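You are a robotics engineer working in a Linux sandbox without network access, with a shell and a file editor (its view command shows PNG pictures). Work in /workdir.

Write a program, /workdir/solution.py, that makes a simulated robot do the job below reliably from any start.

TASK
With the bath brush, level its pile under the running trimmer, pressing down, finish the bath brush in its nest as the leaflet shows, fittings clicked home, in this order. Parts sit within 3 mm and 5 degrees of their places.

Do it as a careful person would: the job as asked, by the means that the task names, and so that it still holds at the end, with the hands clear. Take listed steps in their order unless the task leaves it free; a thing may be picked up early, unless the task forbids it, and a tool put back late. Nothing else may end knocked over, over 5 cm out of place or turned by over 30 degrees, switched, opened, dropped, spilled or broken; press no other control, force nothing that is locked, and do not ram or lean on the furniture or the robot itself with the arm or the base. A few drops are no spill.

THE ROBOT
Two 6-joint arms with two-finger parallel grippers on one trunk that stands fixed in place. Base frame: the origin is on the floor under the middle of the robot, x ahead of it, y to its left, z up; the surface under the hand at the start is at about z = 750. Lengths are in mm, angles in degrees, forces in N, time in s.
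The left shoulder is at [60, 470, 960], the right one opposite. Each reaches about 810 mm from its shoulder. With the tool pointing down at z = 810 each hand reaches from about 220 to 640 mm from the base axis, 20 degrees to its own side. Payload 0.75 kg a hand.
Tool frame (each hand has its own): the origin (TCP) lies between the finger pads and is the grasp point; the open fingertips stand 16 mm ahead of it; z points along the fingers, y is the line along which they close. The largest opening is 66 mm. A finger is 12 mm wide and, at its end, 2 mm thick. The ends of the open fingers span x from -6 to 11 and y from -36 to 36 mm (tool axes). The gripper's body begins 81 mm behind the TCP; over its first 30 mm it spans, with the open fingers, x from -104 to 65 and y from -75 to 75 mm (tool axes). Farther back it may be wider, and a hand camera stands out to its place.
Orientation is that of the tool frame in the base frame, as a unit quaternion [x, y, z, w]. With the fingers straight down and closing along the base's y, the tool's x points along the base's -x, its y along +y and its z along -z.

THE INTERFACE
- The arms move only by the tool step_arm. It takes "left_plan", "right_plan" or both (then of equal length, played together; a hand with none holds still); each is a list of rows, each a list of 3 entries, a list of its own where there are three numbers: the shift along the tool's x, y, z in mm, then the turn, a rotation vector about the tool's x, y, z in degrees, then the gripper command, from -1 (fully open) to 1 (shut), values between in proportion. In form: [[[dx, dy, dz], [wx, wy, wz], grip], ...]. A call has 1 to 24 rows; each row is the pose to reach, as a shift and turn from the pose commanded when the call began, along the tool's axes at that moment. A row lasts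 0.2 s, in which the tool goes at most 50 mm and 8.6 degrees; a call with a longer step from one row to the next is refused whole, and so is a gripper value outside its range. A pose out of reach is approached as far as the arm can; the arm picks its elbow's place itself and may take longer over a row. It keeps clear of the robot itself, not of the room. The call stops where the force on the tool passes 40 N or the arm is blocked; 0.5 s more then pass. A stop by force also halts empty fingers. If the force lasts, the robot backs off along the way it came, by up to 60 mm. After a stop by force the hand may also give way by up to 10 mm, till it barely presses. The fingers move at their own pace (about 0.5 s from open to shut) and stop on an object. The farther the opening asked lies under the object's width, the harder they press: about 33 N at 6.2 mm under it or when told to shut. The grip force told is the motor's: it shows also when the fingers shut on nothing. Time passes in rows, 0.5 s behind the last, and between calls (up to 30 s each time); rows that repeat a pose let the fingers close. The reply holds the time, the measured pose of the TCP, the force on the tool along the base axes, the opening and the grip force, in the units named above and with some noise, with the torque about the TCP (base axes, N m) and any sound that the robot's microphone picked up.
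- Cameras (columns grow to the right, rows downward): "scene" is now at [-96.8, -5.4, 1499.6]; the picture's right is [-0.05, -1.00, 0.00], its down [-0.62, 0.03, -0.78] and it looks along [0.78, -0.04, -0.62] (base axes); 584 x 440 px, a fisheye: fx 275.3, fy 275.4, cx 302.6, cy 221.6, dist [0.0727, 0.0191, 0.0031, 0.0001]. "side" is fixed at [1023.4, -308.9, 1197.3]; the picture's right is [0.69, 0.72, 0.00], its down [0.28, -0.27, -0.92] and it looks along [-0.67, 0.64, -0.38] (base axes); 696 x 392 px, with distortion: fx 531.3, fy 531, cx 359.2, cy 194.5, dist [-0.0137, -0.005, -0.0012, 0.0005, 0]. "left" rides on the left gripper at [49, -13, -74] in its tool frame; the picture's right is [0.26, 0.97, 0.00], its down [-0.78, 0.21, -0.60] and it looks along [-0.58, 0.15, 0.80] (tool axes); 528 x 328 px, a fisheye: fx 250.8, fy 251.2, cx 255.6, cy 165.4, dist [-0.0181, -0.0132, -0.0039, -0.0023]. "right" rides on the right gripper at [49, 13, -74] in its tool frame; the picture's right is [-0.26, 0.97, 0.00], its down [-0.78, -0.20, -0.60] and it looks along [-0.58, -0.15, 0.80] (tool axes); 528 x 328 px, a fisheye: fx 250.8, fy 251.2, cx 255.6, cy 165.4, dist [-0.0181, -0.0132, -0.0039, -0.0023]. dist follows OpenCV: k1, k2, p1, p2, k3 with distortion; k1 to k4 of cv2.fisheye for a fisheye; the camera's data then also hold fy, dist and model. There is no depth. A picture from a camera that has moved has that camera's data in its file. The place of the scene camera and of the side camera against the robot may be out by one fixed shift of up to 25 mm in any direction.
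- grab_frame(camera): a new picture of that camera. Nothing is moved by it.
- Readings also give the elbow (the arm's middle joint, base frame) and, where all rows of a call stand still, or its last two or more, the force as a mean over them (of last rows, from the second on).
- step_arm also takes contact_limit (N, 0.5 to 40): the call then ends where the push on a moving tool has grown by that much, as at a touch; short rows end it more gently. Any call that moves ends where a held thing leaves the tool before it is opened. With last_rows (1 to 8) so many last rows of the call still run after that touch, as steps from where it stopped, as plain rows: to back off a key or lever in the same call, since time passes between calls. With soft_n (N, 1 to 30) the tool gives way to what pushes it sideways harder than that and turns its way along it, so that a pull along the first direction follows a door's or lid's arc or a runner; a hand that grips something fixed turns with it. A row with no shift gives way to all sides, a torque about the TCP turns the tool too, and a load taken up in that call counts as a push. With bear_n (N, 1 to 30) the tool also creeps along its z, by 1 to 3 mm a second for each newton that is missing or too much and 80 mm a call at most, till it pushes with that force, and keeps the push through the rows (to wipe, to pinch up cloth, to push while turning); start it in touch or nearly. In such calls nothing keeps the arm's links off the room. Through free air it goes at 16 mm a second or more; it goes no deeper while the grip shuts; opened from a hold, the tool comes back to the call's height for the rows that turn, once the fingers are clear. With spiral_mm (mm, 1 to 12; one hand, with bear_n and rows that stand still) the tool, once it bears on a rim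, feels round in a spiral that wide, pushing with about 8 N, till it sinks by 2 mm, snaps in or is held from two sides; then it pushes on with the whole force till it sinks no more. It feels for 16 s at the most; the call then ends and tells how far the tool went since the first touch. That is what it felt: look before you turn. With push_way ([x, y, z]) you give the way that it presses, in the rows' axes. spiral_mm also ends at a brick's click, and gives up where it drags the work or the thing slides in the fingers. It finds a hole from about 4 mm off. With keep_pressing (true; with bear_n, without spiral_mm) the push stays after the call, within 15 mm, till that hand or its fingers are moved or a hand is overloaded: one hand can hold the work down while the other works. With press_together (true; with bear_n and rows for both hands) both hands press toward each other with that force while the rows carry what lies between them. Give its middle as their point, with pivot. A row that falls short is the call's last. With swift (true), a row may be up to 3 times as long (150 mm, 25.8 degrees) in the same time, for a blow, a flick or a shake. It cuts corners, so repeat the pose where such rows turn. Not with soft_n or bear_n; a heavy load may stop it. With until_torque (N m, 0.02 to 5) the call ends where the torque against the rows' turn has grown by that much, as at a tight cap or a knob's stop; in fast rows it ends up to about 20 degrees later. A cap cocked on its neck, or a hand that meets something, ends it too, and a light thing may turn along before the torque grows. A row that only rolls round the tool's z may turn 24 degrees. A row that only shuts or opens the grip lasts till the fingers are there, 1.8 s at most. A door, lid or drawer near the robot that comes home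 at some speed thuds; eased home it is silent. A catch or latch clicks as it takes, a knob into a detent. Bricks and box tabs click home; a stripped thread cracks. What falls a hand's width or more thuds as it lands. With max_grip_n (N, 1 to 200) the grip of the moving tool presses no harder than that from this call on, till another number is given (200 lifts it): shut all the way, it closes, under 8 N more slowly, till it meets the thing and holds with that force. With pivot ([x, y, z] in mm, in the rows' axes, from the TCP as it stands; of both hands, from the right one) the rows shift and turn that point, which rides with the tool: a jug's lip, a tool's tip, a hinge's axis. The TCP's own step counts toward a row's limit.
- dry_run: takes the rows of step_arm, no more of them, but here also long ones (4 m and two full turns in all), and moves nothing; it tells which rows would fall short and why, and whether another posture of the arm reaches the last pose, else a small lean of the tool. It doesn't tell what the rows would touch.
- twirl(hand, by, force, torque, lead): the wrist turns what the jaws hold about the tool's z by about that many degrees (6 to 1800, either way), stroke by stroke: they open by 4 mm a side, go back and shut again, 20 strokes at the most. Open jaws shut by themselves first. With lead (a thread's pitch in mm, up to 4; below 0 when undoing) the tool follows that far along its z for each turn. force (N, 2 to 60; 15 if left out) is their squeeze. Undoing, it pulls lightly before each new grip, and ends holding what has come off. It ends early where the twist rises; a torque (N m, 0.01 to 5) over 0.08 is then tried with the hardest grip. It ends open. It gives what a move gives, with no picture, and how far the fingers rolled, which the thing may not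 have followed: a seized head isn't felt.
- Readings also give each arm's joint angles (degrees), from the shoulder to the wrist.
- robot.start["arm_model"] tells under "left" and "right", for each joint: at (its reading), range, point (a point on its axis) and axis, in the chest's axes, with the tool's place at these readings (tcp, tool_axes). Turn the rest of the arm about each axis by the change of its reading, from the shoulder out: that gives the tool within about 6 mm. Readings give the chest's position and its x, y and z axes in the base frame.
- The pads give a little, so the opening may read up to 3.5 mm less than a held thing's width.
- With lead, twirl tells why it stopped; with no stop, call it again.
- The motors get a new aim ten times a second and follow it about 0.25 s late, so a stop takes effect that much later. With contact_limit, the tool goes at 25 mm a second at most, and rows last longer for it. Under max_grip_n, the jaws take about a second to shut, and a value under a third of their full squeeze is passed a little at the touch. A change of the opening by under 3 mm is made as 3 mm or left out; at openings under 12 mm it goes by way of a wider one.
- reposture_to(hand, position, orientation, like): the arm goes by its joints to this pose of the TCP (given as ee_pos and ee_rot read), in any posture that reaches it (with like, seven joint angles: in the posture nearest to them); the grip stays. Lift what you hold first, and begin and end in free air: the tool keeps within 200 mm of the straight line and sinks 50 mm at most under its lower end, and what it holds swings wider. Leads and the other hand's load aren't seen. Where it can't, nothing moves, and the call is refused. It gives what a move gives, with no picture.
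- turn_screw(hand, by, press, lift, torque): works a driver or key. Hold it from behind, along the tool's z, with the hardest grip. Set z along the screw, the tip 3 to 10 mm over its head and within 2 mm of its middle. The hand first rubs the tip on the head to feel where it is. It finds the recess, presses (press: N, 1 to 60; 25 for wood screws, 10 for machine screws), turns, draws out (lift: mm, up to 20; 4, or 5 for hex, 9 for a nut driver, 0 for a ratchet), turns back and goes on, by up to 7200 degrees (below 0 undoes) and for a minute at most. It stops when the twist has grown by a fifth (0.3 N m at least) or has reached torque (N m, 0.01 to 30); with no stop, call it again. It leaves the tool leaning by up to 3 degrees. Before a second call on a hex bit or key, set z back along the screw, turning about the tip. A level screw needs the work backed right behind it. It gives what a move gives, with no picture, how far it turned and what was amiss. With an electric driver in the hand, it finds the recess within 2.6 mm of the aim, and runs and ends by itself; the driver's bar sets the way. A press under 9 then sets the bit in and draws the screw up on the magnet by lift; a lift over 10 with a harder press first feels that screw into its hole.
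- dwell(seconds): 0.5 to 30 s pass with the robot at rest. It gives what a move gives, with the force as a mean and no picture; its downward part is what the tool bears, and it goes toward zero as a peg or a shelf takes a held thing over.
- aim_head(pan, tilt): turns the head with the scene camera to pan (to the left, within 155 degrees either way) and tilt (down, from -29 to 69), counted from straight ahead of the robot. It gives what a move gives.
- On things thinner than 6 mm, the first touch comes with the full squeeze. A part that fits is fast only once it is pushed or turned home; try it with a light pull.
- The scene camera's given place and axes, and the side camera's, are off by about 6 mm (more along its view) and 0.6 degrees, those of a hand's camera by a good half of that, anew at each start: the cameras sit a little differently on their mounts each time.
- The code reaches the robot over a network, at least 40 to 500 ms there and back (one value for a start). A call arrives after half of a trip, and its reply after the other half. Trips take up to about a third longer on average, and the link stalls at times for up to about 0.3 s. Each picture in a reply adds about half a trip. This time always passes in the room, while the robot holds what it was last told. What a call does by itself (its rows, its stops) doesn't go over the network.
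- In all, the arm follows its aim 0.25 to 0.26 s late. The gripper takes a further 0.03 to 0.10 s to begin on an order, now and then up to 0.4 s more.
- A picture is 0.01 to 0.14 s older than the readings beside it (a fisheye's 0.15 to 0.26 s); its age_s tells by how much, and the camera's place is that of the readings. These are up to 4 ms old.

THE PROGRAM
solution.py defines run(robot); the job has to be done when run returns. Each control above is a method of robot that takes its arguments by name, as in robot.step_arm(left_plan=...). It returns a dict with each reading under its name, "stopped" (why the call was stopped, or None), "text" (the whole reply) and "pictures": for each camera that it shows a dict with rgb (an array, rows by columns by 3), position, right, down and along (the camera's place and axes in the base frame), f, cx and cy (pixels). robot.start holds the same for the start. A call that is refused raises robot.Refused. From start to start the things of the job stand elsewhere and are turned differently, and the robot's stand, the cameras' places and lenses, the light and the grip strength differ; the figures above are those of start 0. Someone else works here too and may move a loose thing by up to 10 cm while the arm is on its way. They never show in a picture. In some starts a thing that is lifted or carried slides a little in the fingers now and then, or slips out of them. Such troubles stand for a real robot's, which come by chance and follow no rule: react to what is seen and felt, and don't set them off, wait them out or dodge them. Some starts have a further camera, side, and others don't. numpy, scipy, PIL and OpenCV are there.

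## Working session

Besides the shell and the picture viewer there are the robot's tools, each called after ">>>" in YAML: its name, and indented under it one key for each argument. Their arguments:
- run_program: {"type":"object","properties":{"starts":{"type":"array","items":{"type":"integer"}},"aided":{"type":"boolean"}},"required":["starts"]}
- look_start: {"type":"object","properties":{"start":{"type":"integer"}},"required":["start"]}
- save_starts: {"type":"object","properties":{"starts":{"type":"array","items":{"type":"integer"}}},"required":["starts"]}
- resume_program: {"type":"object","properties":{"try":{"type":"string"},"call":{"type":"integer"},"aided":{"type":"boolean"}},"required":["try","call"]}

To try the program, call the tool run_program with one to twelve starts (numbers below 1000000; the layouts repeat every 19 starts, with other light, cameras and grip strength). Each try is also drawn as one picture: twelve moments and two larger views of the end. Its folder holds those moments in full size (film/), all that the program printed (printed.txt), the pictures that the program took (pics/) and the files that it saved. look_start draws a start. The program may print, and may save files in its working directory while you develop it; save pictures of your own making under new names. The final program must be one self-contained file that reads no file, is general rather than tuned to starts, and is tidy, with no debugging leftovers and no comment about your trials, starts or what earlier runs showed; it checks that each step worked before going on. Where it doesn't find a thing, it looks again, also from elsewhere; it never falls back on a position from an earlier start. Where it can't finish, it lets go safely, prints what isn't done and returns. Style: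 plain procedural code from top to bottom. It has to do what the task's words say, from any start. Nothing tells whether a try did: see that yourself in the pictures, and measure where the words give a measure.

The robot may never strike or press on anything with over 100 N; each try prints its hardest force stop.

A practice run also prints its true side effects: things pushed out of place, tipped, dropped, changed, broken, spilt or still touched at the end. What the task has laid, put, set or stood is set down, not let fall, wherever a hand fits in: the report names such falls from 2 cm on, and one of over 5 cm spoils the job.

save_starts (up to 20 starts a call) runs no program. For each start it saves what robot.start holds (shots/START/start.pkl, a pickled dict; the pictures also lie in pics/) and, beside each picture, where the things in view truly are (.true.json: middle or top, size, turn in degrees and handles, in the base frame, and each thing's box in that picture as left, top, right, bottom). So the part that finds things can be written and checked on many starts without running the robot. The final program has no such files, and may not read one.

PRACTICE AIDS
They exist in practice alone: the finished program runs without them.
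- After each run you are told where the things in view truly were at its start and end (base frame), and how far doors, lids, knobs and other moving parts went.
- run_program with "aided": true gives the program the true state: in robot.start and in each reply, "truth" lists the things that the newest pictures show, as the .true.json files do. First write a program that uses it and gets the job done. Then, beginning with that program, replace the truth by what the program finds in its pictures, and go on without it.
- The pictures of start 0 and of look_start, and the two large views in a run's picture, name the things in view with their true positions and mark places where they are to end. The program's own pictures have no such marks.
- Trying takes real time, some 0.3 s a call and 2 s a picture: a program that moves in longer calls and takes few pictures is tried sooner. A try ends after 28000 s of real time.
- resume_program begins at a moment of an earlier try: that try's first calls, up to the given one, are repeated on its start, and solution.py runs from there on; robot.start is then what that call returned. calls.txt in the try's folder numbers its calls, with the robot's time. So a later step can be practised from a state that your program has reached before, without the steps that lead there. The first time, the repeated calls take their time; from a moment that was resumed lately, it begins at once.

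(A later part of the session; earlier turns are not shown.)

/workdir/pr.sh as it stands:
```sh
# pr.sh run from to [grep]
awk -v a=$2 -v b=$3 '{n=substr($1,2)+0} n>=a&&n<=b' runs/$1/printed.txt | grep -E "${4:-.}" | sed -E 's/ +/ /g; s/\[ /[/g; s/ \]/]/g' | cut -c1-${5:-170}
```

```bash
cd /workdir; for r in runs/042_*; do echo == $r; bash pr.sh $(basename $r) 0 999 "PECK|RAISED|Error|lay_grip" | sed -E 's/PECK (eyelet|rivet 1)//; s/yaw [-0-9.]+//; s/TRUE \[[-0-9]+ [-0-9]+//; s/ [0-9]+s\]//; s/, /,/g'; done
```

```text
== runs/042_start201
[60  (0,0,0,0) [-1. 0.6 -0.1] [-0.9 0.5 -0.1] [-3 -6 8]  795]  tilt 3 [1. -1. 0.3]
[67  (0,0,0,1.7) [-0.3 1.4 -1.] [-0.3 1.4 -1.1] [0 -1 10]  795]  tilt 3 [1.4 -0.8 0.2]
[74  (10,2,1,0) [-1.2 -2.6 -0.4] [-0.4 -2.9 -0.6] [0 -2 9]  795]  tilt 1 [1.7 -0.2 0.1]
[81  (10,2,0,0) [0.7 -1.1 -0.4] [0.9 -1. -0.5] [2 2 10]  795]  tilt 2 [1.5 0.2 -0.]
[88  (0,0,0,0) [0.3 0.3 -0.7] [0.6 0.1 -0.7] [-1 -4 9]  795]  tilt 1 [1.4 0.1 -0.1]
[95  (0,0,0,1.7) [1.5 3.9 -0.8] [1.3 3.1 -1.] [0 1 8]  795]  tilt 1 [1.7 0.4 -0.2]
[102  (10,2,1,0) [-0.5 -3.2 -0.7] [0.3 -3.1 -0.9] [-2 -5 9]  795]  tilt 1 [1.5 0.5 -0.3]
[109  (10,2,0,0) [-0. -2.4 -0.1] [-0. -2.5 -0.1] [1 1 9]  795]  tilt 2 [1.7 0.8 -0.2]
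[116  (0,0,0,0) [1.3 -0.4 -0.4] [1.2 -0.4 -0.4] [0 1 10]  795]  tilt 1 [1.4 0.4 -0.1]
[123  (0,0,0,1.7) [0.3 0.9 -3.] [2. -1. -9.7] [1 3 4]  787]  tilt 4 [1.6 -0.1 0.1]
[130  (10,2,1,0) [-1. -1.2 -0.6] [-0.3 -1.4 -0.9] [-2 -8 9]  795]  tilt 2 [2.8 0.1 -0.2]
[137  (10,2,0,0) [2.6 -1.8 -4.7] [2.5 -1.9 -4.8] [0 -1 10]  791]  tilt 12 [2.8 0.4 -0.2]
== runs/042_start202
[72 > lay_grip [1.4 -0.7 0.7 -0.7 -0.8 -0.2]  789]  tilt 0 est-true [-1.9 -0.3 1.]
[87  (0,0,0,0) [1.6 -1. -8.] [3.2 -1.5 -11.6] [0 -3 6]  797]  tilt 9 [0.8 -0.3 -0.1]
[94  (0,0,0,1.7) [3.1 -3.9 -5.9] [3.4 -3.8 -8.6] [5 12 9]  802]  tilt 19 [0.3 0.4 -0.1]
== runs/042_start203
[59  (0,0,0,0) [-1.6 0.1 -0.7] [-1.7 0.2 -0.7] [2 -6 10]  795]  tilt 1 [0.7 -0.1 -0.1]
[66  (0,0,0,1.7) [-2.2 0.3 -0.7] [-2.2 0.4 -0.7] [2 -4 10]  795]  tilt 3 [0.9 0.1 -0.1]
[73  (10,2,1,0) [-2.3 0.3 -2.3] [-2.2 0.7 -3.4] [2 -4 5]  792]  tilt 3 [-0.6 0.3 -0.1]
[80  (10,2,0,0) [-2.5 -0.7 -3.9] [-2.9 -0.3 -5.4] [3 -4 6]  790]  tilt 9 [-1.6 0.5 -0.3]
[87  (0,0,0,0) [-0.6 -0.5 -0.5] [-0.2 -0.2 -0.7] [1 -1 14]  795]  tilt 2 [-1.9 0.7 -0.3]
[94  (0,0,0,1.7) [-0.1 0.9 0.1] [-0.7 0.4 -0.4] [2 -2 11]  795]  tilt 0 [-2. 0.8 -0.4]
[101  (10,2,1,0) [-0.7 0.8 -2.7] [-0.7 0.7 -5.1] [1 -4 4]  791]  tilt 1 [-2.1 0.8 -0.4]
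[108  (10,2,0,0) [-1.9 0.2 -2.2] [-2.2 0.3 -4.7] [1 0 4]  791]  tilt 8 [-1.8 0.9 -0.4]
[115  (0,0,0,0) [-2. -0.9 0.] [-2. -0.8 -0.1] [1 -3 10]  795]  tilt 1 [-2. 0.9 -0.4]
[122  (0,0,0,1.7) [0.2 0.3 -0.5] [0.4 0.5 -0.6] [1 -3 13]  795]  tilt 4 [-1.9 0.9 -0.4]
[129  (10,2,1,0) [-1. 1.1 -3.] [-2.2 0.9 -7.4] [1 0 2]  788]  tilt 1 [0.2 1.4 -0.6]
[136  (10,2,0,0) [-2.6 -1. -1.] [-2.3 -0.8 -1.] [0 -2 11]  795]  tilt 1 [-1.1 1.1 -0.4]
[143  (0,0,0,0) [0.3 -0. -0.7] [0.2 -0. -0.7] [-1 1 11]  795]  tilt 1 [-1.1 1. -0.3]
[150  (0,0,0,1.7) [-0.6 0.5 -0.7] [-0.9 0.6 -4.6] [2 -2 3]  791]  tilt 2 [-1.2 0.9 -0.3]
[157  (10,2,1,0) [-0.1 1. -1.8] [-0. 1. -5.5] [1 -3 3]  791]  tilt 2 [-1.9 1.1 -0.5]
[164  (10,2,0,0) [-1.2 -0.1 -0.8] [-1.1 -0.1 -0.8] [-1 3 11]  795]  tilt 1 [-1.8 1.2 -0.4]
== runs/042_start204
[70 > lay_grip [-2.2 0.2 0.4 -0.2 2.7 -0.3]  792]  tilt 0 est-true [-10.7 0.7 -2.3]
[87  (0,0,0,0) [0.1 -0. -0.3] [1.2 -1.7 -1.2] [0 0 7]  811]  tilt 5 [0.1 0.4 -0.1]
[94  (0,0,0,1.7) [1.2 0.1 -3.5] [1. -0.2 -3.9] [0 -1 8]  809]  tilt 13 [1. 0.1 -0.]
[101  (10,1,1,0) [10.8 -4.1 4.7] [13.2 -3.6 -5.] [0 -2 4]  809]  tilt 3 [1.4 -0. 0.2]
[108  (10,1,0,0) [15.8 -8.9 -2.3] [17.3 -8.8 -5.9] [-4 -8 8]  809]  tilt 6 [1.3 -0.1 0.2]
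[115  (0,0,0,0) [11.7 -6. -5.] [11.4 -5.5 -5.1] [-6 -9 10]  809]  tilt 5 [1.7 0. 0.2]
== runs/042_start208
[59  (0,0,0,0) [-0.7 -0.6 -0.7] [-0.8 -0.5 -0.8] [1 -1 7]  795]  tilt 0 [-0.4 -0.6 0.1]
[66  (0,0,0,1.7) [-0.3 -1. -0.8] [-0.3 -1.2 -0.8] [1 -2 8]  795]  tilt 0 [-0.6 -0.3 -0.1]
[73  (10,2,1,0) [-0.1 -0.1 -0.6] [-0.5 -1.3 -0.9] [0 -2 11]  795]  tilt 3 [-0.5 -0.1 -0.1]
[80  (10,2,0,0) [-1.3 -0.8 -0.8] [-1.4 -0.7 -0.7] [2 -2 9]  795]  tilt 2 [-1.5 -0.4 0.1]
[87  (0,0,0,0) [-1. -0.1 -0.7] [-1.1 -0. -0.8] [2 -2 9]  795]  tilt 1 [-1.7 0. -0.1]
[94  (0,0,0,1.7) [1.6 -1.2 -0.5] [1.5 -1.2 -0.4] [2 -1 7]  795]  tilt 1 [-1.6 0.2 -0.2]
[101  (10,2,1,0) [-0.7 -0.9 -0.9] [-0.7 -1. -0.9] [4 -4 8]  795]  tilt 0 [-0.5 0.5 -0.3]
[108  (10,2,0,0) [-0.5 -1.3 -0.8] [-0.8 -1.1 -0.7] [1 0 8]  795]  tilt 4 [-0.7 0.4 -0.4]
[115  (0,0,0,0) [-1.8 -0.2 -0.6] [-1.9 -0.1 -0.6] [4 -4 10]  795]  tilt 1 [-1.1 0.3 -0.2]
[122  (0,0,0,1.7) [-0.6 -1. -0.6] [-0.6 -0.7 -0.6] [2 -1 8]  795]  tilt 0 [-1.2 0.3 -0.2]
[129  (10,2,1,0) [-3.1 0.4 -0.3] [-3.1 0.4 -0.3] [3 -3 9]  795]  tilt 1 [-0.7 0.5 -0.4]
[136  (10,2,0,0) [-0.9 -0.7 -0.6] [-1.1 -0.5 -0.5] [4 -4 8]  795]  tilt 0 [-1.5 0.3 -0.2]
[143  (0,0,0,0) [-1.2 0.2 -0.2] [-1.3 0.1 -0.3] [3 -4 8]  795]  tilt 1 [-1.9 0. -0.1]
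[150  (0,0,0,1.7) [-0.2 -0.3 -0.5] [-0.2 -0. -0.6] [1 -2 9]  795]  tilt 1 [-2. 0.1 -0.2]
[157  (10,2,1,0) [-3. 1.3 -0.4] [-3. 0.9 -0.4] [4 -3 9]  795]  tilt 0 [-1.2 0.3 -0.3]
[164  (10,2,0,0) [-2.2 -0.6 -3.] [-3.5 -1.7 -4.9] [1 -2 5]  791]  tilt 11 [-0.9 0.3 -0.5]
== runs/042_start209
[59  (0,0,0,0) [-0.5 0.2 -0.1] [-0.5 0.2 -0.2] [1 -1 9]  795]  tilt 1 [-0.6 -0.7 0.1]
[66  (0,0,0,1.7) [0.6 -0. -0.9] [0.5 0.1 -1.] [1 0 9]  795]  tilt 1 [-0.5 -0.5 0.]
[73  (10,2,1,0) [-1.8 1.3 -1.3] [-1.9 1.3 -1.4] [1 -1 9]  795]  tilt 1 [0.1 1.1 -0.6]
[80  (10,2,0,0) [-3.4 -2.4 -4.] [-3.9 -2.9 -4.8] [3 -4 9]  792]  tilt 16 [-0.5 0.6 -0.3]
[87  (0,0,0,0) [-2.1 -1.9 -2.] [-2.1 -1.8 -2.] [-1 0 9]  795]  tilt 1 [-0.8 0.4 -0.1]
[94  (0,0,0,1.7) [-1.2 -0.5 -2.3] [-1.2 -0.3 -2.4] [-1 0 9]  795]  tilt 0 [-0.8 0.4 -0.1]
[101  (10,2,1,0) [-3.9 3.5 -2.2] [-3.6 3.5 -2.3] [-2 1 9]  795]  tilt 2 [-1.4 0.4 -0.2]
[108  (10,2,0,0) [-1.3 -0.8 -1.8] [-1.7 -0.7 -2.1] [-1 2 7]  795]  tilt 0 [-0.5 0.5 -0.2]
[115  (0,0,0,0) [-0.5 -0.9 -1.6] [-0.5 -0.6 -1.7] [0 0 10]  795]  tilt 1 [-0.4 0.3 -0.1]
[122  (0,0,0,1.7) [-0.6 -0.5 -1.9] [0.2 0.7 -2.2] [4 -3 10]  795]  tilt 3 [-0.3 0.2 -0.1]
[129  (10,2,1,0) [0.6 -0.9 -1.6] [1.6 -0.4 -1.9] [2 -3 11]  795]  tilt 0 [-0.7 0.2 -0.2]
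[136  (10,2,0,0) [-0.7 -0.1 -1.5] [-0.7 0. -1.6] [2 -2 11]  795]  tilt 1 [-1.1 0.2 -0.]
[143  (0,0,0,0) [-0.7 -0.7 -1.7] [-0.7 -0.4 -1.9] [-1 0 9]  795]  tilt 1 [-1.2 0.2 -0.2]
[150  (0,0,0,1.7) [-0.1 -0.9 -1.8] [-0.1 -1. -1.8] [1 -1 10]  795]  tilt 1 [-1.1 0.2 -0.2]
[157  (10,2,1,0) [-0.1 0.4 -1.2] [0.3 0.3 -1.2] [3 -3 8]  795]  tilt 2 [-1.4 0.4 -0.3]
[164  (10,2,0,0) [-0.9 -1.3 -1.3] [-1. -1.1 -1.4] [3 -2 8]  795]  tilt 1 [-1. 0.3 -0.2]
```

```bash
cd /workdir; ls; wc src/*; cat src/p1_shapes.py
```

```text
b1.py
b2.py
b3.py
b4.py
build.py
bundle.py
crop.py
e1.py
ed.py
fake.py
fakeall.sh
fr.py
fr2.py
fr3.py
fr4.py
geo.py
grid.py
hd.py
keep
kin.py
lab.py
last.sh
lib0.py
lib1.py
mk6.py
mont.py
off1.py
off2.py
off3.py
off4.py
off5.py
pics
pile.py
plt.py
pr.sh
rp.py
runs
setup_lay.py
shots
side.py
solution.py
src
src_old
src_v1
start0
t1.py
t2.py
t3.py
tb.py
tb2.py
trk.py
v
vis.py
w2.py
w3.py
wad.py
x1.py
x10.py
x11.py
x2.py
x3.py
x4.py
x5.py
x6.py
x7.py
x8.py
x9.py
xa.py
xt.py
zoom.py
   93   752  6026 src/dev.py
  207  1323  9264 src/p1_shapes.py
  306  1910 13403 src/p2_see.py
  299  2014 13350 src/p3_move.py
   80   537  3914 src/p4_start.py
  372  2086 14649 src/p5_job.py
 1357  8622 60606 total
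"""Level the pile of a bath brush under the trimmer, then finish the brush in its nest.

Wire models of the things are fitted to the edges in the pictures. One Kalman filter holds
their poses together with the errors of the arms and cameras. The arms are moved by their
joints, with sag, friction and the wanted push added to each command.
Lengths are in mm, angles in degrees and forces in N; a pose is a 4 x 4 matrix.
"""
import cv2
import numpy as np
from numpy.linalg import inv, norm
from scipy.spatial import ConvexHull
from scipy.spatial.transform import Rotation as Rot

RAD = np.pi / 180
HANDS = ('left', 'right')
SIDE = {'left': -1.0, 'right': 1.0}
BENCH_Z, BOARD_Z, TRIMMER_Z = 750.0, 766.0, 990.0
S = {}  # all that is known during a run


class Trouble(Exception):
    """A step cannot be done."""


class Lost(Trouble):
    """A part is not where it should be."""


# ---------------------------------------------------------------- poses

def frame(p=(0, 0, 0), R=np.eye(3)):
    p = np.asarray(p, float)
    T = np.zeros(np.broadcast_shapes(p.shape[:-1], R.shape[:-2]) + (4, 4))
    T[..., :3, :3], T[..., :3, 3], T[..., 3, 3] = R, p, 1
    return T


def turn(axes, *angles):
    angles = np.stack(np.broadcast_arrays(*angles), -1).astype(float)
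    R = Rot.from_euler(axes, angles.reshape(-1, len(axes)), degrees=True).as_matrix()
    return frame(R=R.reshape(angles.shape[:-1] + (3, 3)))


def flat(x=0.0, y=0.0, z=0.0, yaw=0.0):
    return frame(np.stack(np.broadcast_arrays(x, y, z), -1)) @ turn('Z', yaw)


def up(dz):
    return flat(z=dz)


def nudge(d):
    return frame(d[:3], Rot.from_rotvec(d[3:] * RAD).as_matrix())


def gap(T):
    return np.r_[T[:3, 3], Rot.from_matrix(T[:3, :3]).as_rotvec() / RAD]


def put(T, P):
    return np.asarray(P, float) @ T[:3, :3].T + T[:3, 3]


def heading(v):
    return np.arctan2(v[1], v[0]) / RAD


def lean(T):
    return np.arccos(np.clip(T[..., 2, 2], -1, 1)) / RAD


def grid(*values):
    return [a.ravel() for a in np.meshgrid(*values)]


def adjoint(T):
    """Takes a small motion in the axes of T to the axes that T is given in."""
    A = np.zeros((6, 6))
    A[:3, :3] = A[3:, 3:] = T[:3, :3]
    A[:3, 3:] = np.cross(T[:3, 3], T[:3, :3].T).T * RAD
    return A


# ---------------------------------------------------------------- shapes

def ring(r, z, x=0.0, y=0.0, n=32):
    a = np.arange(n) * 2 * np.pi / n
    return np.c_[x + r * np.cos(a), y + r * np.sin(a), np.full(n, float(z))]


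def rect(x0, x1, y0, y1, z):
    return np.array([[x0, y0, z], [x1, y0, z], [x1, y1, z], [x0, y1, z]], float)


def solid(tone, *points):
    """A convex body. Its outline is sought in that tone; with no tone it only hides others."""
    v = np.vstack(points).astype(float)
    hull = ConvexHull(v)
    edges, faces = [], []
    for f, (corners, neighbours) in enumerate(zip(hull.simplices, hull.neighbors)):
        for k, g in enumerate(neighbours):
            if g > f and hull.equations[f, :3] @ hull.equations[g, :3] < 0.99999:
                edges.append(np.delete(corners, k))
                faces.append(hull.equations[[f, g]])
    planes = np.unique(hull.equations.round(4), axis=0)
    return dict(tone=tone, v=v, e=np.array(edges), faces=np.array(faces), planes=planes)


def box(tone, x0, x1, y0, y1, z0, z1):
    return solid(tone, rect(x0, x1, y0, y1, z0), rect(x0, x1, y0, y1, z1))


def post(tone, r, z0, z1, x=0.0, y=0.0, n=32):
    return solid(tone, ring(r, z0, x, y, n), ring(r, z1, x, y, n))


def mark(tone, v, closed=True):
    """A line or the rim of a hole on a face."""
    i = np.arange(len(v) if closed else len(v) - 1)
    return dict(tone=tone, v=v, e=np.c_[i, (i + 1) % len(v)])


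def finger(side):
    """A finger, from the middle of its tip's inner edge."""
    tip = [[5.05, 0, 0], [-5.05, 0, 0], [5.05, 1, 0], [-5.05, 1, 0],
           [8.12, 1.62, -15], [8.12, 7.32, -15], [-10.27, 1.39, -15], [-10.27, 5.2, -15]]
    blade = [[8.5, 1.2, -14.6], [8.5, 7.7, -14.6], [-10.7, 1, -14.6], [-10.7, 5.6, -14.6],
             [15.5, 5.5, -50.8], [15.5, 22.4, -50.8], [-28.7, 6.3, -67.8], [-28.7, 20, -67.8]]
    knuckle = [ring(8.6, y, 14.7, -66.8, 12)[:, [0, 2, 1]] for y in (5, 26)]
    knuckle.append([[13.7, 4, -47], [13.7, 20, -47], [-10, 4, -52], [-30.4, 5, -66], [-30.4, 26, -66]])
    mirror = np.array([1, side, 1])
    return [solid('dark', mirror * tip), solid(None, mirror * blade), solid(None, mirror * np.vstack(knuckle)),
            box(None, -21, 17, 5 * side, 26 * side, -97, -67)]


NEST = flat(-165.1, -54.8)
PINS = put(NEST, [(x, side * y, 0) for x, y in ((-33.8, 33.7), (33.8, 33.7), (165.6, 22.6)) for side in (-1, 1)])
HANDLE_END, HANDLE_TOP = 195.5, 18.0
PAD_X, GRIP_X, RIVET_PITCH, EYELET_X = 64.0, 124.3, 27.5, 181.6
TABLE = np.array([[-231.8, -107, 0], [-245.8, 35.5, 0], [-135.6, 132.2, 0], [146, 133.7, 0], [143, -83, 0]])
TOMMY_BAR = np.array([[-169, 127, 57], [-180, 192, 57], [-131, 192, 57], [-131, 127, 57]])
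CARD = np.array([[0, -208, 4], [0, 208, 4], [151, 208, 264], [151, -208, 264]])

# What the things look like. The origin of a loose part is the middle of its foot (the brush:
# of its head), that of the board lies in its top, that of the trimmer on its table under the drum.
LOOKS = {
    'finger -': finger(-1),
    'finger +': finger(1),
    'board': [box('wood', -229, 229, -109, 109, -16, 0), box('dark', 74.7, 214.5, -4.8, 89.9, 0, 8),
              mark('line', put(NEST, ring(41.7, 0.4, n=64))),
              mark('line', put(NEST, rect(38, 194.6, -16.7, 16.7, 0.4)), closed=False)]
             + [post('grey', 3.6, 0, 7, x, y) for x, y, _ in PINS],
    'brush': [box('blue', 38, 195.1, -16.7, 16.7, 0, HANDLE_TOP), post('blue', 41.6, 0, 18),
              solid(None, ring(38, 16), ring(47, 46)),
              mark('dark', ring(3.8, HANDLE_TOP, PAD_X)), mark('dark', ring(5.45, HANDLE_TOP, EYELET_X))]
             + [mark('dark', ring(3.0, HANDLE_TOP, GRIP_X + k * RIVET_PITCH)) for k in (-1, 0, 1)],
    'grip': [box('brown', -41.6, 41.6, -12, 12, 0, 11)]
            + [mark('dark', ring(3.25, 11, k * RIVET_PITCH)) for k in (-1, 0, 1)],
    'rivet': [post('brass', 5.7, 22.8, 27.6), post('brass', 2.75, 0, 22.8), mark('brass', ring(5.7, 27.6))],
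    'pad': [post('red', 9.7, 11.7, 19.5), post('red', 3.5, 0, 11.7)],
    'eyelet': [post('any', 9, 17.3, 22.4), post('steel', 5.3, 0, 17.3),
               mark('dark', ring(3.1, 22.4)), mark('grey', ring(9.05, 22.4))],
    'loop': [solid('light', *[ring(8.8 + 2.2 * np.cos(a), 2.2 * np.sin(a), 0, 24.5)[:, [0, 2, 1]]
                              for a in np.linspace(-np.pi / 2, np.pi / 2, 7)]),
             post('light', 5.85, 14, 16), post('light', 3, 0, 14)],
    'trimmer': [solid('any', TABLE, TABLE - (0, 0, 5)),
                solid('dark', *[ring(20, y, 0, 54)[:, [0, 2, 1]] for y in (-66, 66)]),
                box('dark', -34, 25, -84, 84, 76, 104.5), box('light', -65.8, 23, -105, 88, 104.5, 111.7),
                box('any', -131.7, 130, 126.2, 203, 27.8, 85), post('red', 10.6, -185, 146.5, -109.5, 177.3),
                box('green', -128.8, 130, 145.5, 212.5, 146.5, 167.7), post('green', 36, -186, -6, -28.7, 4),
                post('green', 90, 20.7, 153, -12.4, 318.3), post('dark', 84.6, -120, 20.7, -12.4, 318.3),
                solid('green', *[ring(r, z, 9.3, 177.8) for r, z in ((62, 237), (66, 243), (62, 249))]),
                solid('dark', *[ring(15.3, x, 13.6, 218)[:, [2, 0, 1]] for x in (159, 167)]),
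                post(None, 44, -240, -56, -285, 132.5)],
    'leaflet': [solid('light', CARD, CARD + (2, 0, -1))],
}

# What the arms have to keep clear of. The stacks of brushes stand at the trimmer's foot.
BULK = {
    'room': [box(None, -900, 2000, -2000, 2000, 0, BENCH_Z), box(None, -400, 175, -700, 700, 0, 836),
             box(None, -200, -20, -90, 90, 0, 1600)]
            + [post(None, 85, 0, 1000, 60, y, 8) for y in (-470, 470)],
    'board': [box(None, -230, 230, -110, 110, -40, 0), box(None, 75, 215, -5, 90, -20, 8)]
             + [post(None, 4, -20, 7, x, y, 8) for x, y, _ in PINS],
    'leaflet': [solid(None, CARD, CARD * (1.15, 1, 0))],
    'trimmer': [solid(None, TABLE, TABLE - (0, 0, 12)), box(None, -66, 30, -110, 130, 80, 115),
                box(None, -131, 130, 126, 205, 28, 250), solid(None, TOMMY_BAR, TOMMY_BAR + (0, 0, 10)),
                post(None, 13, -240, 28, -105, 176, 8), post(None, 98, -240, 160, -12, 318, 8),
                post(None, 48, -240, -56, -285, 132.5, 8), post(None, 48, -240, -104, -289, 318, 8),
                post(None, 48, -240, -194, -335, 8, 8), box(None, -235, 200, -420, 420, -240, -150)],
    'brush': [post(None, 48, 0, 46, n=8), box(None, 0, 196, -17, 17, 0, HANDLE_TOP)],
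    'grip': [box(None, -42, 42, -12, 12, 0, 11)],
    'rivet': [post(None, 6, 0, 28, n=8)],
    'pad': [post(None, 10, 0, 20, n=8)],
    'eyelet': [post(None, 9, 0, 23, n=8)],
    'loop': [box(None, -11, 11, -5, 5, 0, 36)],
}

# Where the parts are first looked for, in the axes of the board.
LAID_OUT = {'brush': (-164.5, 52.4), 'grip': (144.8, -54.8), 'rivet 1': (95, 15), 'rivet 2': (145, 15),
            'rivet 3': (195, 15), 'pad': (95, 70), 'eyelet': (145, 70), 'loop': (195, 70)}


def kind(name):
    return name[-8:] if 'finger' in name else name.split()[0]
```

```bash
cd /workdir; cat src/p2_see.py
```

```text
# ---------------------------------------------------------------- edges in a picture

# A thing stands out from what lies behind it in one of these mixes of red, green and blue.
TONES = {'any': [(0, 0, 0)], 'line': [(0, 0, 0)], 'dark': [(-.5, -.5, -.5)], 'light': [(.3, .5, .7)],
         'blue': [(-1, 0, 1)], 'wood': [(1, 0, -1)], 'brown': [(0, -1, -.6)], 'red': [(1, -1, 0)],
         'green': [(-1.5, 1.5, 0)], 'grey': [(-1, 0, 1.3)], 'brass': [(.6, .3, -1.7), (.5, .1, 0)],
         'steel': [(1.6, 0, -.8), (.3, .5, .7)]}


def bend(pic, t):
    k, t2 = pic['dist'], np.minimum(t * t, 1.8)
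    return 1 + t2 * (k[0] + t2 * (k[1] + t2 * (k[2] + t2 * k[3])))


def project(pic, X):
    """Pixels of points given in the axes of a fisheye camera."""
    r = np.hypot(X[..., 0], X[..., 1]) + 1e-9
    t = np.minimum(np.arctan2(r, X[..., 2]), 1.35)
    d = t * bend(pic, t) / r
    return np.stack([pic['f'] * X[..., 0] * d + pic['cx'], pic['fy'] * X[..., 1] * d + pic['cy']], -1)


def on_level(pic, uv, z):
    """Where the rays of pixels meet the level z."""
    x, y = (uv[..., 0] - pic['cx']) / pic['f'], (uv[..., 1] - pic['cy']) / pic['fy']
    t = d = np.hypot(x, y) + 1e-9
    for _ in range(10):
        t = d / bend(pic, t)
    T = world(pic['camera'])
    ray = np.stack([x / d * np.sin(t), y / d * np.sin(t), np.cos(t)], -1) @ T[:3, :3].T
    return T[:3, 3] + ray * (z - T[2, 3]) / np.minimum(ray[..., 2:], -1e-3)


def hidden(part, eye, P):
    normals = part['planes'][:, :3]
    a, b = normals @ eye + part['planes'][:, 3] + 0.15, (P - eye) @ normals.T
    t = -a / np.where(b == 0, 1e-9, b)
    return np.where(b < 0, t, 0).max(1) < np.where(b >= 0, t, 1).min(1, initial=1)


def contour(pic, part, T):
    """Points a few pixels apart on the contour of a part, with their pixels and outward normals."""
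    v, e, eye = put(T, part['v']), part['e'], inv(T)[:, 3]
    if 'faces' in part:
        front = part['faces'] @ eye > 0
        e = e[front[:, 0] != front[:, 1]]
    t = np.linspace(0, 1, 17)[:, None]
    fine = v[e[:, 0], None] * (1 - t) + v[e[:, 1], None] * t
    fine /= norm(fine, axis=2, keepdims=True)
    arc = np.r_[0, np.cumsum(norm(np.diff(fine, axis=1), axis=2))] * pic['f']
    t, i = np.modf(np.interp(np.arange(1, arc[-1], np.clip(arc[-1] / 50, 2, 4)), arc, np.arange(len(arc)) / 16))
    a, b = v[e[i.astype(int)].T]
    X = a + (b - a) * t[:, None]
    uv = project(pic, X)
    n = (project(pic, X + (b - a) * 1e-3) - uv)[:, ::-1] * (1, -1)
    inward = project(pic, X + (v.mean(0) - X) * 1e-3) - uv
    n *= np.where((inward * n).sum(1) > 0, -1, 1)[:, None] / (norm(n, axis=1)[:, None] + 1e-12)
    return X, uv, n


def outline(pic, names):
    """The points of the named things' contours that should show in the picture."""
    back = inv(world(pic['camera']))
    poses = {name: back @ world(name) for name in S['shown']}
    rows = []
    for name in names:
        for part in LOOKS[kind(name)]:
            if part['tone']:
                X, uv, n = contour(pic, part, poses[name])
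                rows.append((X, uv, n) + tuple(np.full(len(X), a) for a in (name, part['tone'], len(rows))))
    o = dict(zip(('X', 'uv', 'n', 'name', 'tone', 'part'), map(np.concatenate, zip(*rows))))
    size = np.array(pic['rgb'].shape[1::-1])
    ok = (o['X'][:, 2] > 0.58 * norm(o['X'], axis=1)) & ((o['uv'] > 4) & (o['uv'] < size - 5)).all(1)
    for name, T in poses.items():
        T = inv(T)
        P = put(T, o['X'])
        for part in LOOKS[kind(name)]:
            if 'planes' in part:
                ok[ok] = ~hidden(part, T[:3, 3], P[ok])
    return {key: value[ok] for key, value in o.items()}


def edges(pic, o, reach):
    """For each point of an outline: how far out the best edge lies (pixels), and how clear it is."""
    s = np.arange(-reach - 2, reach + 2.01, 0.5)
    profile = 0
    for k in (-1.5, 0, 1.5):
        m = np.float32((o['uv'] + o['n'][:, ::-1] * (k, -k))[:, None] + s[:, None] * o['n'][:, None])
        profile = profile + cv2.remap(pic['smooth'], m, None, cv2.INTER_LINEAR, borderMode=cv2.BORDER_REPLICATE) / 3
    fall, s = profile[:, 2:-6] - profile[:, 6:-2], s[5:-5]
    sig = (np.array([(TONES[tone] * 2)[:2] for tone in o['tone']]) @ fall.transpose(0, 2, 1)).max(1)
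    plain, line = o['tone'] == 'any', o['tone'] == 'line'
    sig[plain] = norm(fall[plain], axis=2)
    light = profile[line].sum(2)
    sig[line] = np.minimum(light[:, :-8], light[:, 8:]) - light[:, 4:-4]
    sig /= profile.mean((1, 2))[:, None] + 30
    a, b, c = sig[:, :-2], sig[:, 1:-1], sig[:, 2:]
    merit = np.sqrt(np.maximum(b, 0)) * ((b >= a) & (b > c)) * np.exp(-0.5 * (s / reach) ** 2)
    best = np.arange(len(merit)), merit.argmax(1)
    a, b, c = a[best], b[best], c[best]
    off = s[best[1]] + 0.25 * np.clip((a - c) / np.minimum(a - 2 * b + c, -1e-9), -1, 1)
    return off, np.clip((b - 0.04) / 0.10, 0, 1) * (merit[best] > 0)


def nearness(pic, tone):
    """Half-size maps for 12 directions: how near an edge of that tone lies."""
    if tone not in pic:
        img = cv2.GaussianBlur(pic['smooth'], (0, 0), 0.7)
        level = cv2.blur(img.mean(2), (9, 9)) + 30
        g = img @ np.float32([(1 / 3,) * 3] if tone in ('any', 'line') else TONES[tone]).T
        gx, gy, xx, xy, yy = (np.atleast_3d(cv2.Sobel(g, -1, *order)) / level[..., None]
                              for order in ((1, 0), (0, 1), (2, 0), (1, 1), (0, 2)))
        maps = []
        for u, v, _ in ring(1, 0, n=12).tolist():
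            m = -gx * u - gy * v
            if tone == 'line':
                m = 2 * (xx * u * u + 2 * xy * u * v + yy * v * v) - abs(m)
            else:
                m = (abs(m) if tone == 'any' else m) - abs(gx * v - gy * u)
            m = cv2.dilate(np.clip((m.max(2) - 0.08) / 0.2, 0, 1), np.ones((5, 5)))[::2, ::2]
            m = cv2.GaussianBlur(m, (0, 0), 1.3) - 0.6 * cv2.blur(m, (17, 17))
            maps.append(np.pad(m[1:-1, 1:-1], 1))
        pic[tone] = np.array(maps)
    return pic[tone]


def search(pic, o, T, spread, n=1000):
    """The motion (in the axes T, drawn with that covariance) that lays an outline best on the edges."""
    rng = S['rng']
    some = rng.permutation(len(o['X']))[:150]
    tones, tone = np.unique(o['tone'][some], return_inverse=True)
    maps = np.array([nearness(pic, t) for t in tones])
    way = np.round(heading(o['n'][some].T) / 30).astype(int) % 12
    P, root = put(inv(T), o['X'][some]), np.linalg.cholesky(spread)
    draws = np.vstack([np.zeros(6), rng.normal(size=(2 * n, 6))])
    for k in range(6):
        d = draws @ root.T
        R = T[:3, :3] @ Rot.from_rotvec(d[:, 3:] * RAD).as_matrix()
        X = np.float32(P @ R.transpose(0, 2, 1) + put(T, d[:, :3])[:, None])
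        uv = np.clip(project(pic, X) / 2 + 0.5, 0, np.array(maps.shape[:1:-1]) - 1).astype(int)
        merit = maps[tone, way, uv[..., 1], uv[..., 0]].mean(1) - 0.003 * (draws ** 2).sum(1)
        best = draws[np.argsort(-merit)[:40]]
        draws = np.vstack([best, rng.choice(best, n) + rng.normal(size=(n, 6)) * 0.5 * 0.62 ** k])
    return root @ best[0]


# ---------------------------------------------------------------- what is where

def place(name, parent, T, sd=(0,) * 6):
    """Enter a pose in the filter, or start it afresh: T in its parent's axes, unsure by sd in its own."""
    if name in S['nodes']:
        at = S['nodes'][name]['at']
    else:
        at = slice(len(S['x']), len(S['x']) + 6)
        S['x'], S['cov'] = np.pad(S['x'], (0, 6)), np.pad(S['cov'], (0, 6))
    S['nodes'][name] = dict(parent=parent, T=T, at=at)
    S['x'][at] = S['cov'][at] = S['cov'][:, at] = 0
    doubt(name, sd)
    if kind(name) in LOOKS and name not in S['shown']:
        S['shown'].append(name)


def doubt(name, sd, keep=1.0, axes=np.eye(4)):
    """Make a pose less sure by sd, which counts in the given axes (seen from its own)."""
    at, root = S['nodes'][name]['at'], adjoint(axes) * sd
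    S['x'][at] *= keep
    S['cov'][at] *= keep
    S['cov'][:, at] *= keep
    S['cov'][at, at] += root @ root.T


def belief():
    return {key: S[key].copy() for key in ('nodes', 'x', 'cov', 'shown')}


def restore(kept):
    S.update({key: value.copy() for key, value in kept.items()})


def local(name):
    node = S['nodes'][name]
    x = S['x'][node['at']]
    if name.endswith('joints'):
        return arm(kind(name), S['q'][kind(name)] + x)
    return node['T'] @ nudge(x)


def world(name):
    return np.eye(4) if name == 'room' else world(S['nodes'][name]['parent']) @ local(name)


def between(a, b):
    return inv(world(a)) @ world(b)


def rides_on(name, other):
    return name == other or name != 'room' and rides_on(S['nodes'][name]['parent'], other)


def riders(name):
    return [other for other in S['shown'] if rides_on(other, name)]


def twists(name):
    """How the pose moves, in the room's axes, with each entry of the filter's state."""
    if name == 'room':
        return np.zeros((6, len(S['x'])))
    node = S['nodes'][name]
    J, A = twists(node['parent']), adjoint(world(name))
    if name.endswith('joints'):
        A = A @ jacobian(kind(name), S['q'][kind(name)] + S['x'][node['at']])
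    J[:, node['at']] = A
    return J


def align(pic, name, n=1000):
    """Lay a thing, with all that rides on it, roughly on the picture."""
    o = outline(pic, riders(name))
    if len(o['X']) >= 8:
        J = adjoint(inv(world(name))) @ (twists(name) - twists(pic['camera']))
        spread = J @ S['cov'] @ J.T + 1e-6 * np.eye(6)
        d = search(pic, o, between(pic['camera'], name), spread, n)
        S['x'] += S['cov'] @ J.T @ np.linalg.solve(spread, d)


def fit(pic, names=None, rough=(), n=1000, loosen=(0,) * 6, reach=6):
    """Update the filter from a picture. Tells for each thing what share of its outline was found."""
    names, prior, cov = names or S['shown'], S['x'].copy(), S['cov']
    for name in rough:
        align(pic, name, n)
        doubt(name, loosen)
    for reach in [r for r in (8, 6, 4, 3, 2, 2) if rough or r <= reach]:
        o = outline(pic, names)
        if len(o['X']) < 8:
            S['x'] = prior
            return dict.fromkeys(names, 0.0)
        off, clear = edges(pic, o, reach)
        g = np.stack([((project(pic, o['X'] + e / 100) - o['uv']) * o['n']).sum(1) * 100 for e in np.eye(3)], 1)
        G = np.c_[g, np.cross(o['X'], g) * RAD] @ adjoint(inv(world(pic['camera'])))
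        weight = clear / (1 + (off / (0.3 * reach)) ** 2) / max(1, reach / 3) ** 2
        weight /= 1 + np.bincount(o['part'])[o['part']] / 25
        A, b, eye = np.zeros_like(cov), 0, twists(pic['camera'])
        for name in np.unique(o['name']):
            m, J = o['name'] == name, twists(name) - eye
            # Blur and glare shift all edges of a part alike.
            alike = (o['part'][m] == o['part'][m, None]) * weight[m]
            GW = G[m].T * weight[m] @ (np.eye(m.sum()) - alike / (alike.sum(1, keepdims=True) + 3))
            A += J.T @ GW @ G[m] @ J
            b = b + J.T @ GW @ off[m]
        after = np.linalg.solve(np.eye(len(cov)) + cov @ A, cov)
        S['x'] = prior + after @ (b + A @ (S['x'] - prior))
    S['cov'] = (after + after.T) / 2
    found = clear * (abs(off) < 1.3)
    return {name: found[o['name'] == name].sum() / max(8, (o['name'] == name).sum()) for name in names}


def camera_pose(pic):
    axes = np.array([pic['right'], pic['down'], pic['along']], float).T
    return frame(pic['position'], Rot.from_matrix(axes).as_matrix())


def picture(camera):
    reply = S['robot'].grab_frame(camera=camera)
    listen(reply)
    pic = dict(reply['pictures'][camera], camera=camera + ' camera')
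    pic['dist'] = [float(k) for k in pic['dist']]
    pic['smooth'] = cv2.GaussianBlur(np.float32(pic['rgb']), (0, 0), 0.7)
    if camera in HANDS:
        note_pose(camera, camera_pose(pic) @ inv(frame(TIPS) @ S['nodes'][pic['camera']]['T']), S['q'][camera])
    else:
        S['nodes'][pic['camera']]['T'] = camera_pose(pic)
    return pic


def patches(pic, colour, z):
    """The largest near patches of a colour, as poses on the level z with x along their length."""
    img = pic['smooth']
    bright = img[img.sum(2) > np.percentile(img.sum(2), 75)]
    r, g, b = (img / np.median(bright, axis=0)).transpose(2, 0, 1)
    mask = {'blue': (b > 1.35 * r + 0.03) & (b > 1.15 * g), 'green': (g > 1.3 * r + 0.02) & (g > 0.95 * b)}[colour]
    _, label, stats, _ = cv2.connectedComponentsWithStats(
        cv2.morphologyEx(np.uint8(mask), cv2.MORPH_OPEN, np.ones((3, 3))))
    poses = []
    for k in 1 + np.argsort(-stats[1:, cv2.CC_STAT_AREA])[:4]:
        P = on_level(pic, np.argwhere(label == k)[:, ::-1], z)
        middle, (length, width), yaw = cv2.minAreaRect(np.float32(P[:, :2]))
        if norm(middle) < 1300:
            poses.append(flat(*middle, z, yaw + 90 * (width > length)))
    return poses


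def seek(pic, name, guesses, sd, enough, parent='room', n=1000):
    """Try a thing at several poses and keep the one that fits best. Tells how well."""
    before, best, best_share = belief(), None, -1
    for T in guesses:
        place(name, parent, inv(world(parent)) @ T, sd)
        share = np.mean(list(fit(pic, riders(name), [name], n, 5 * np.array(sd)).values()))
        if share > best_share:
            best, best_share = belief(), share
        restore(before)
        if share > enough:
            break
    restore(best or before)
    return best_share
```

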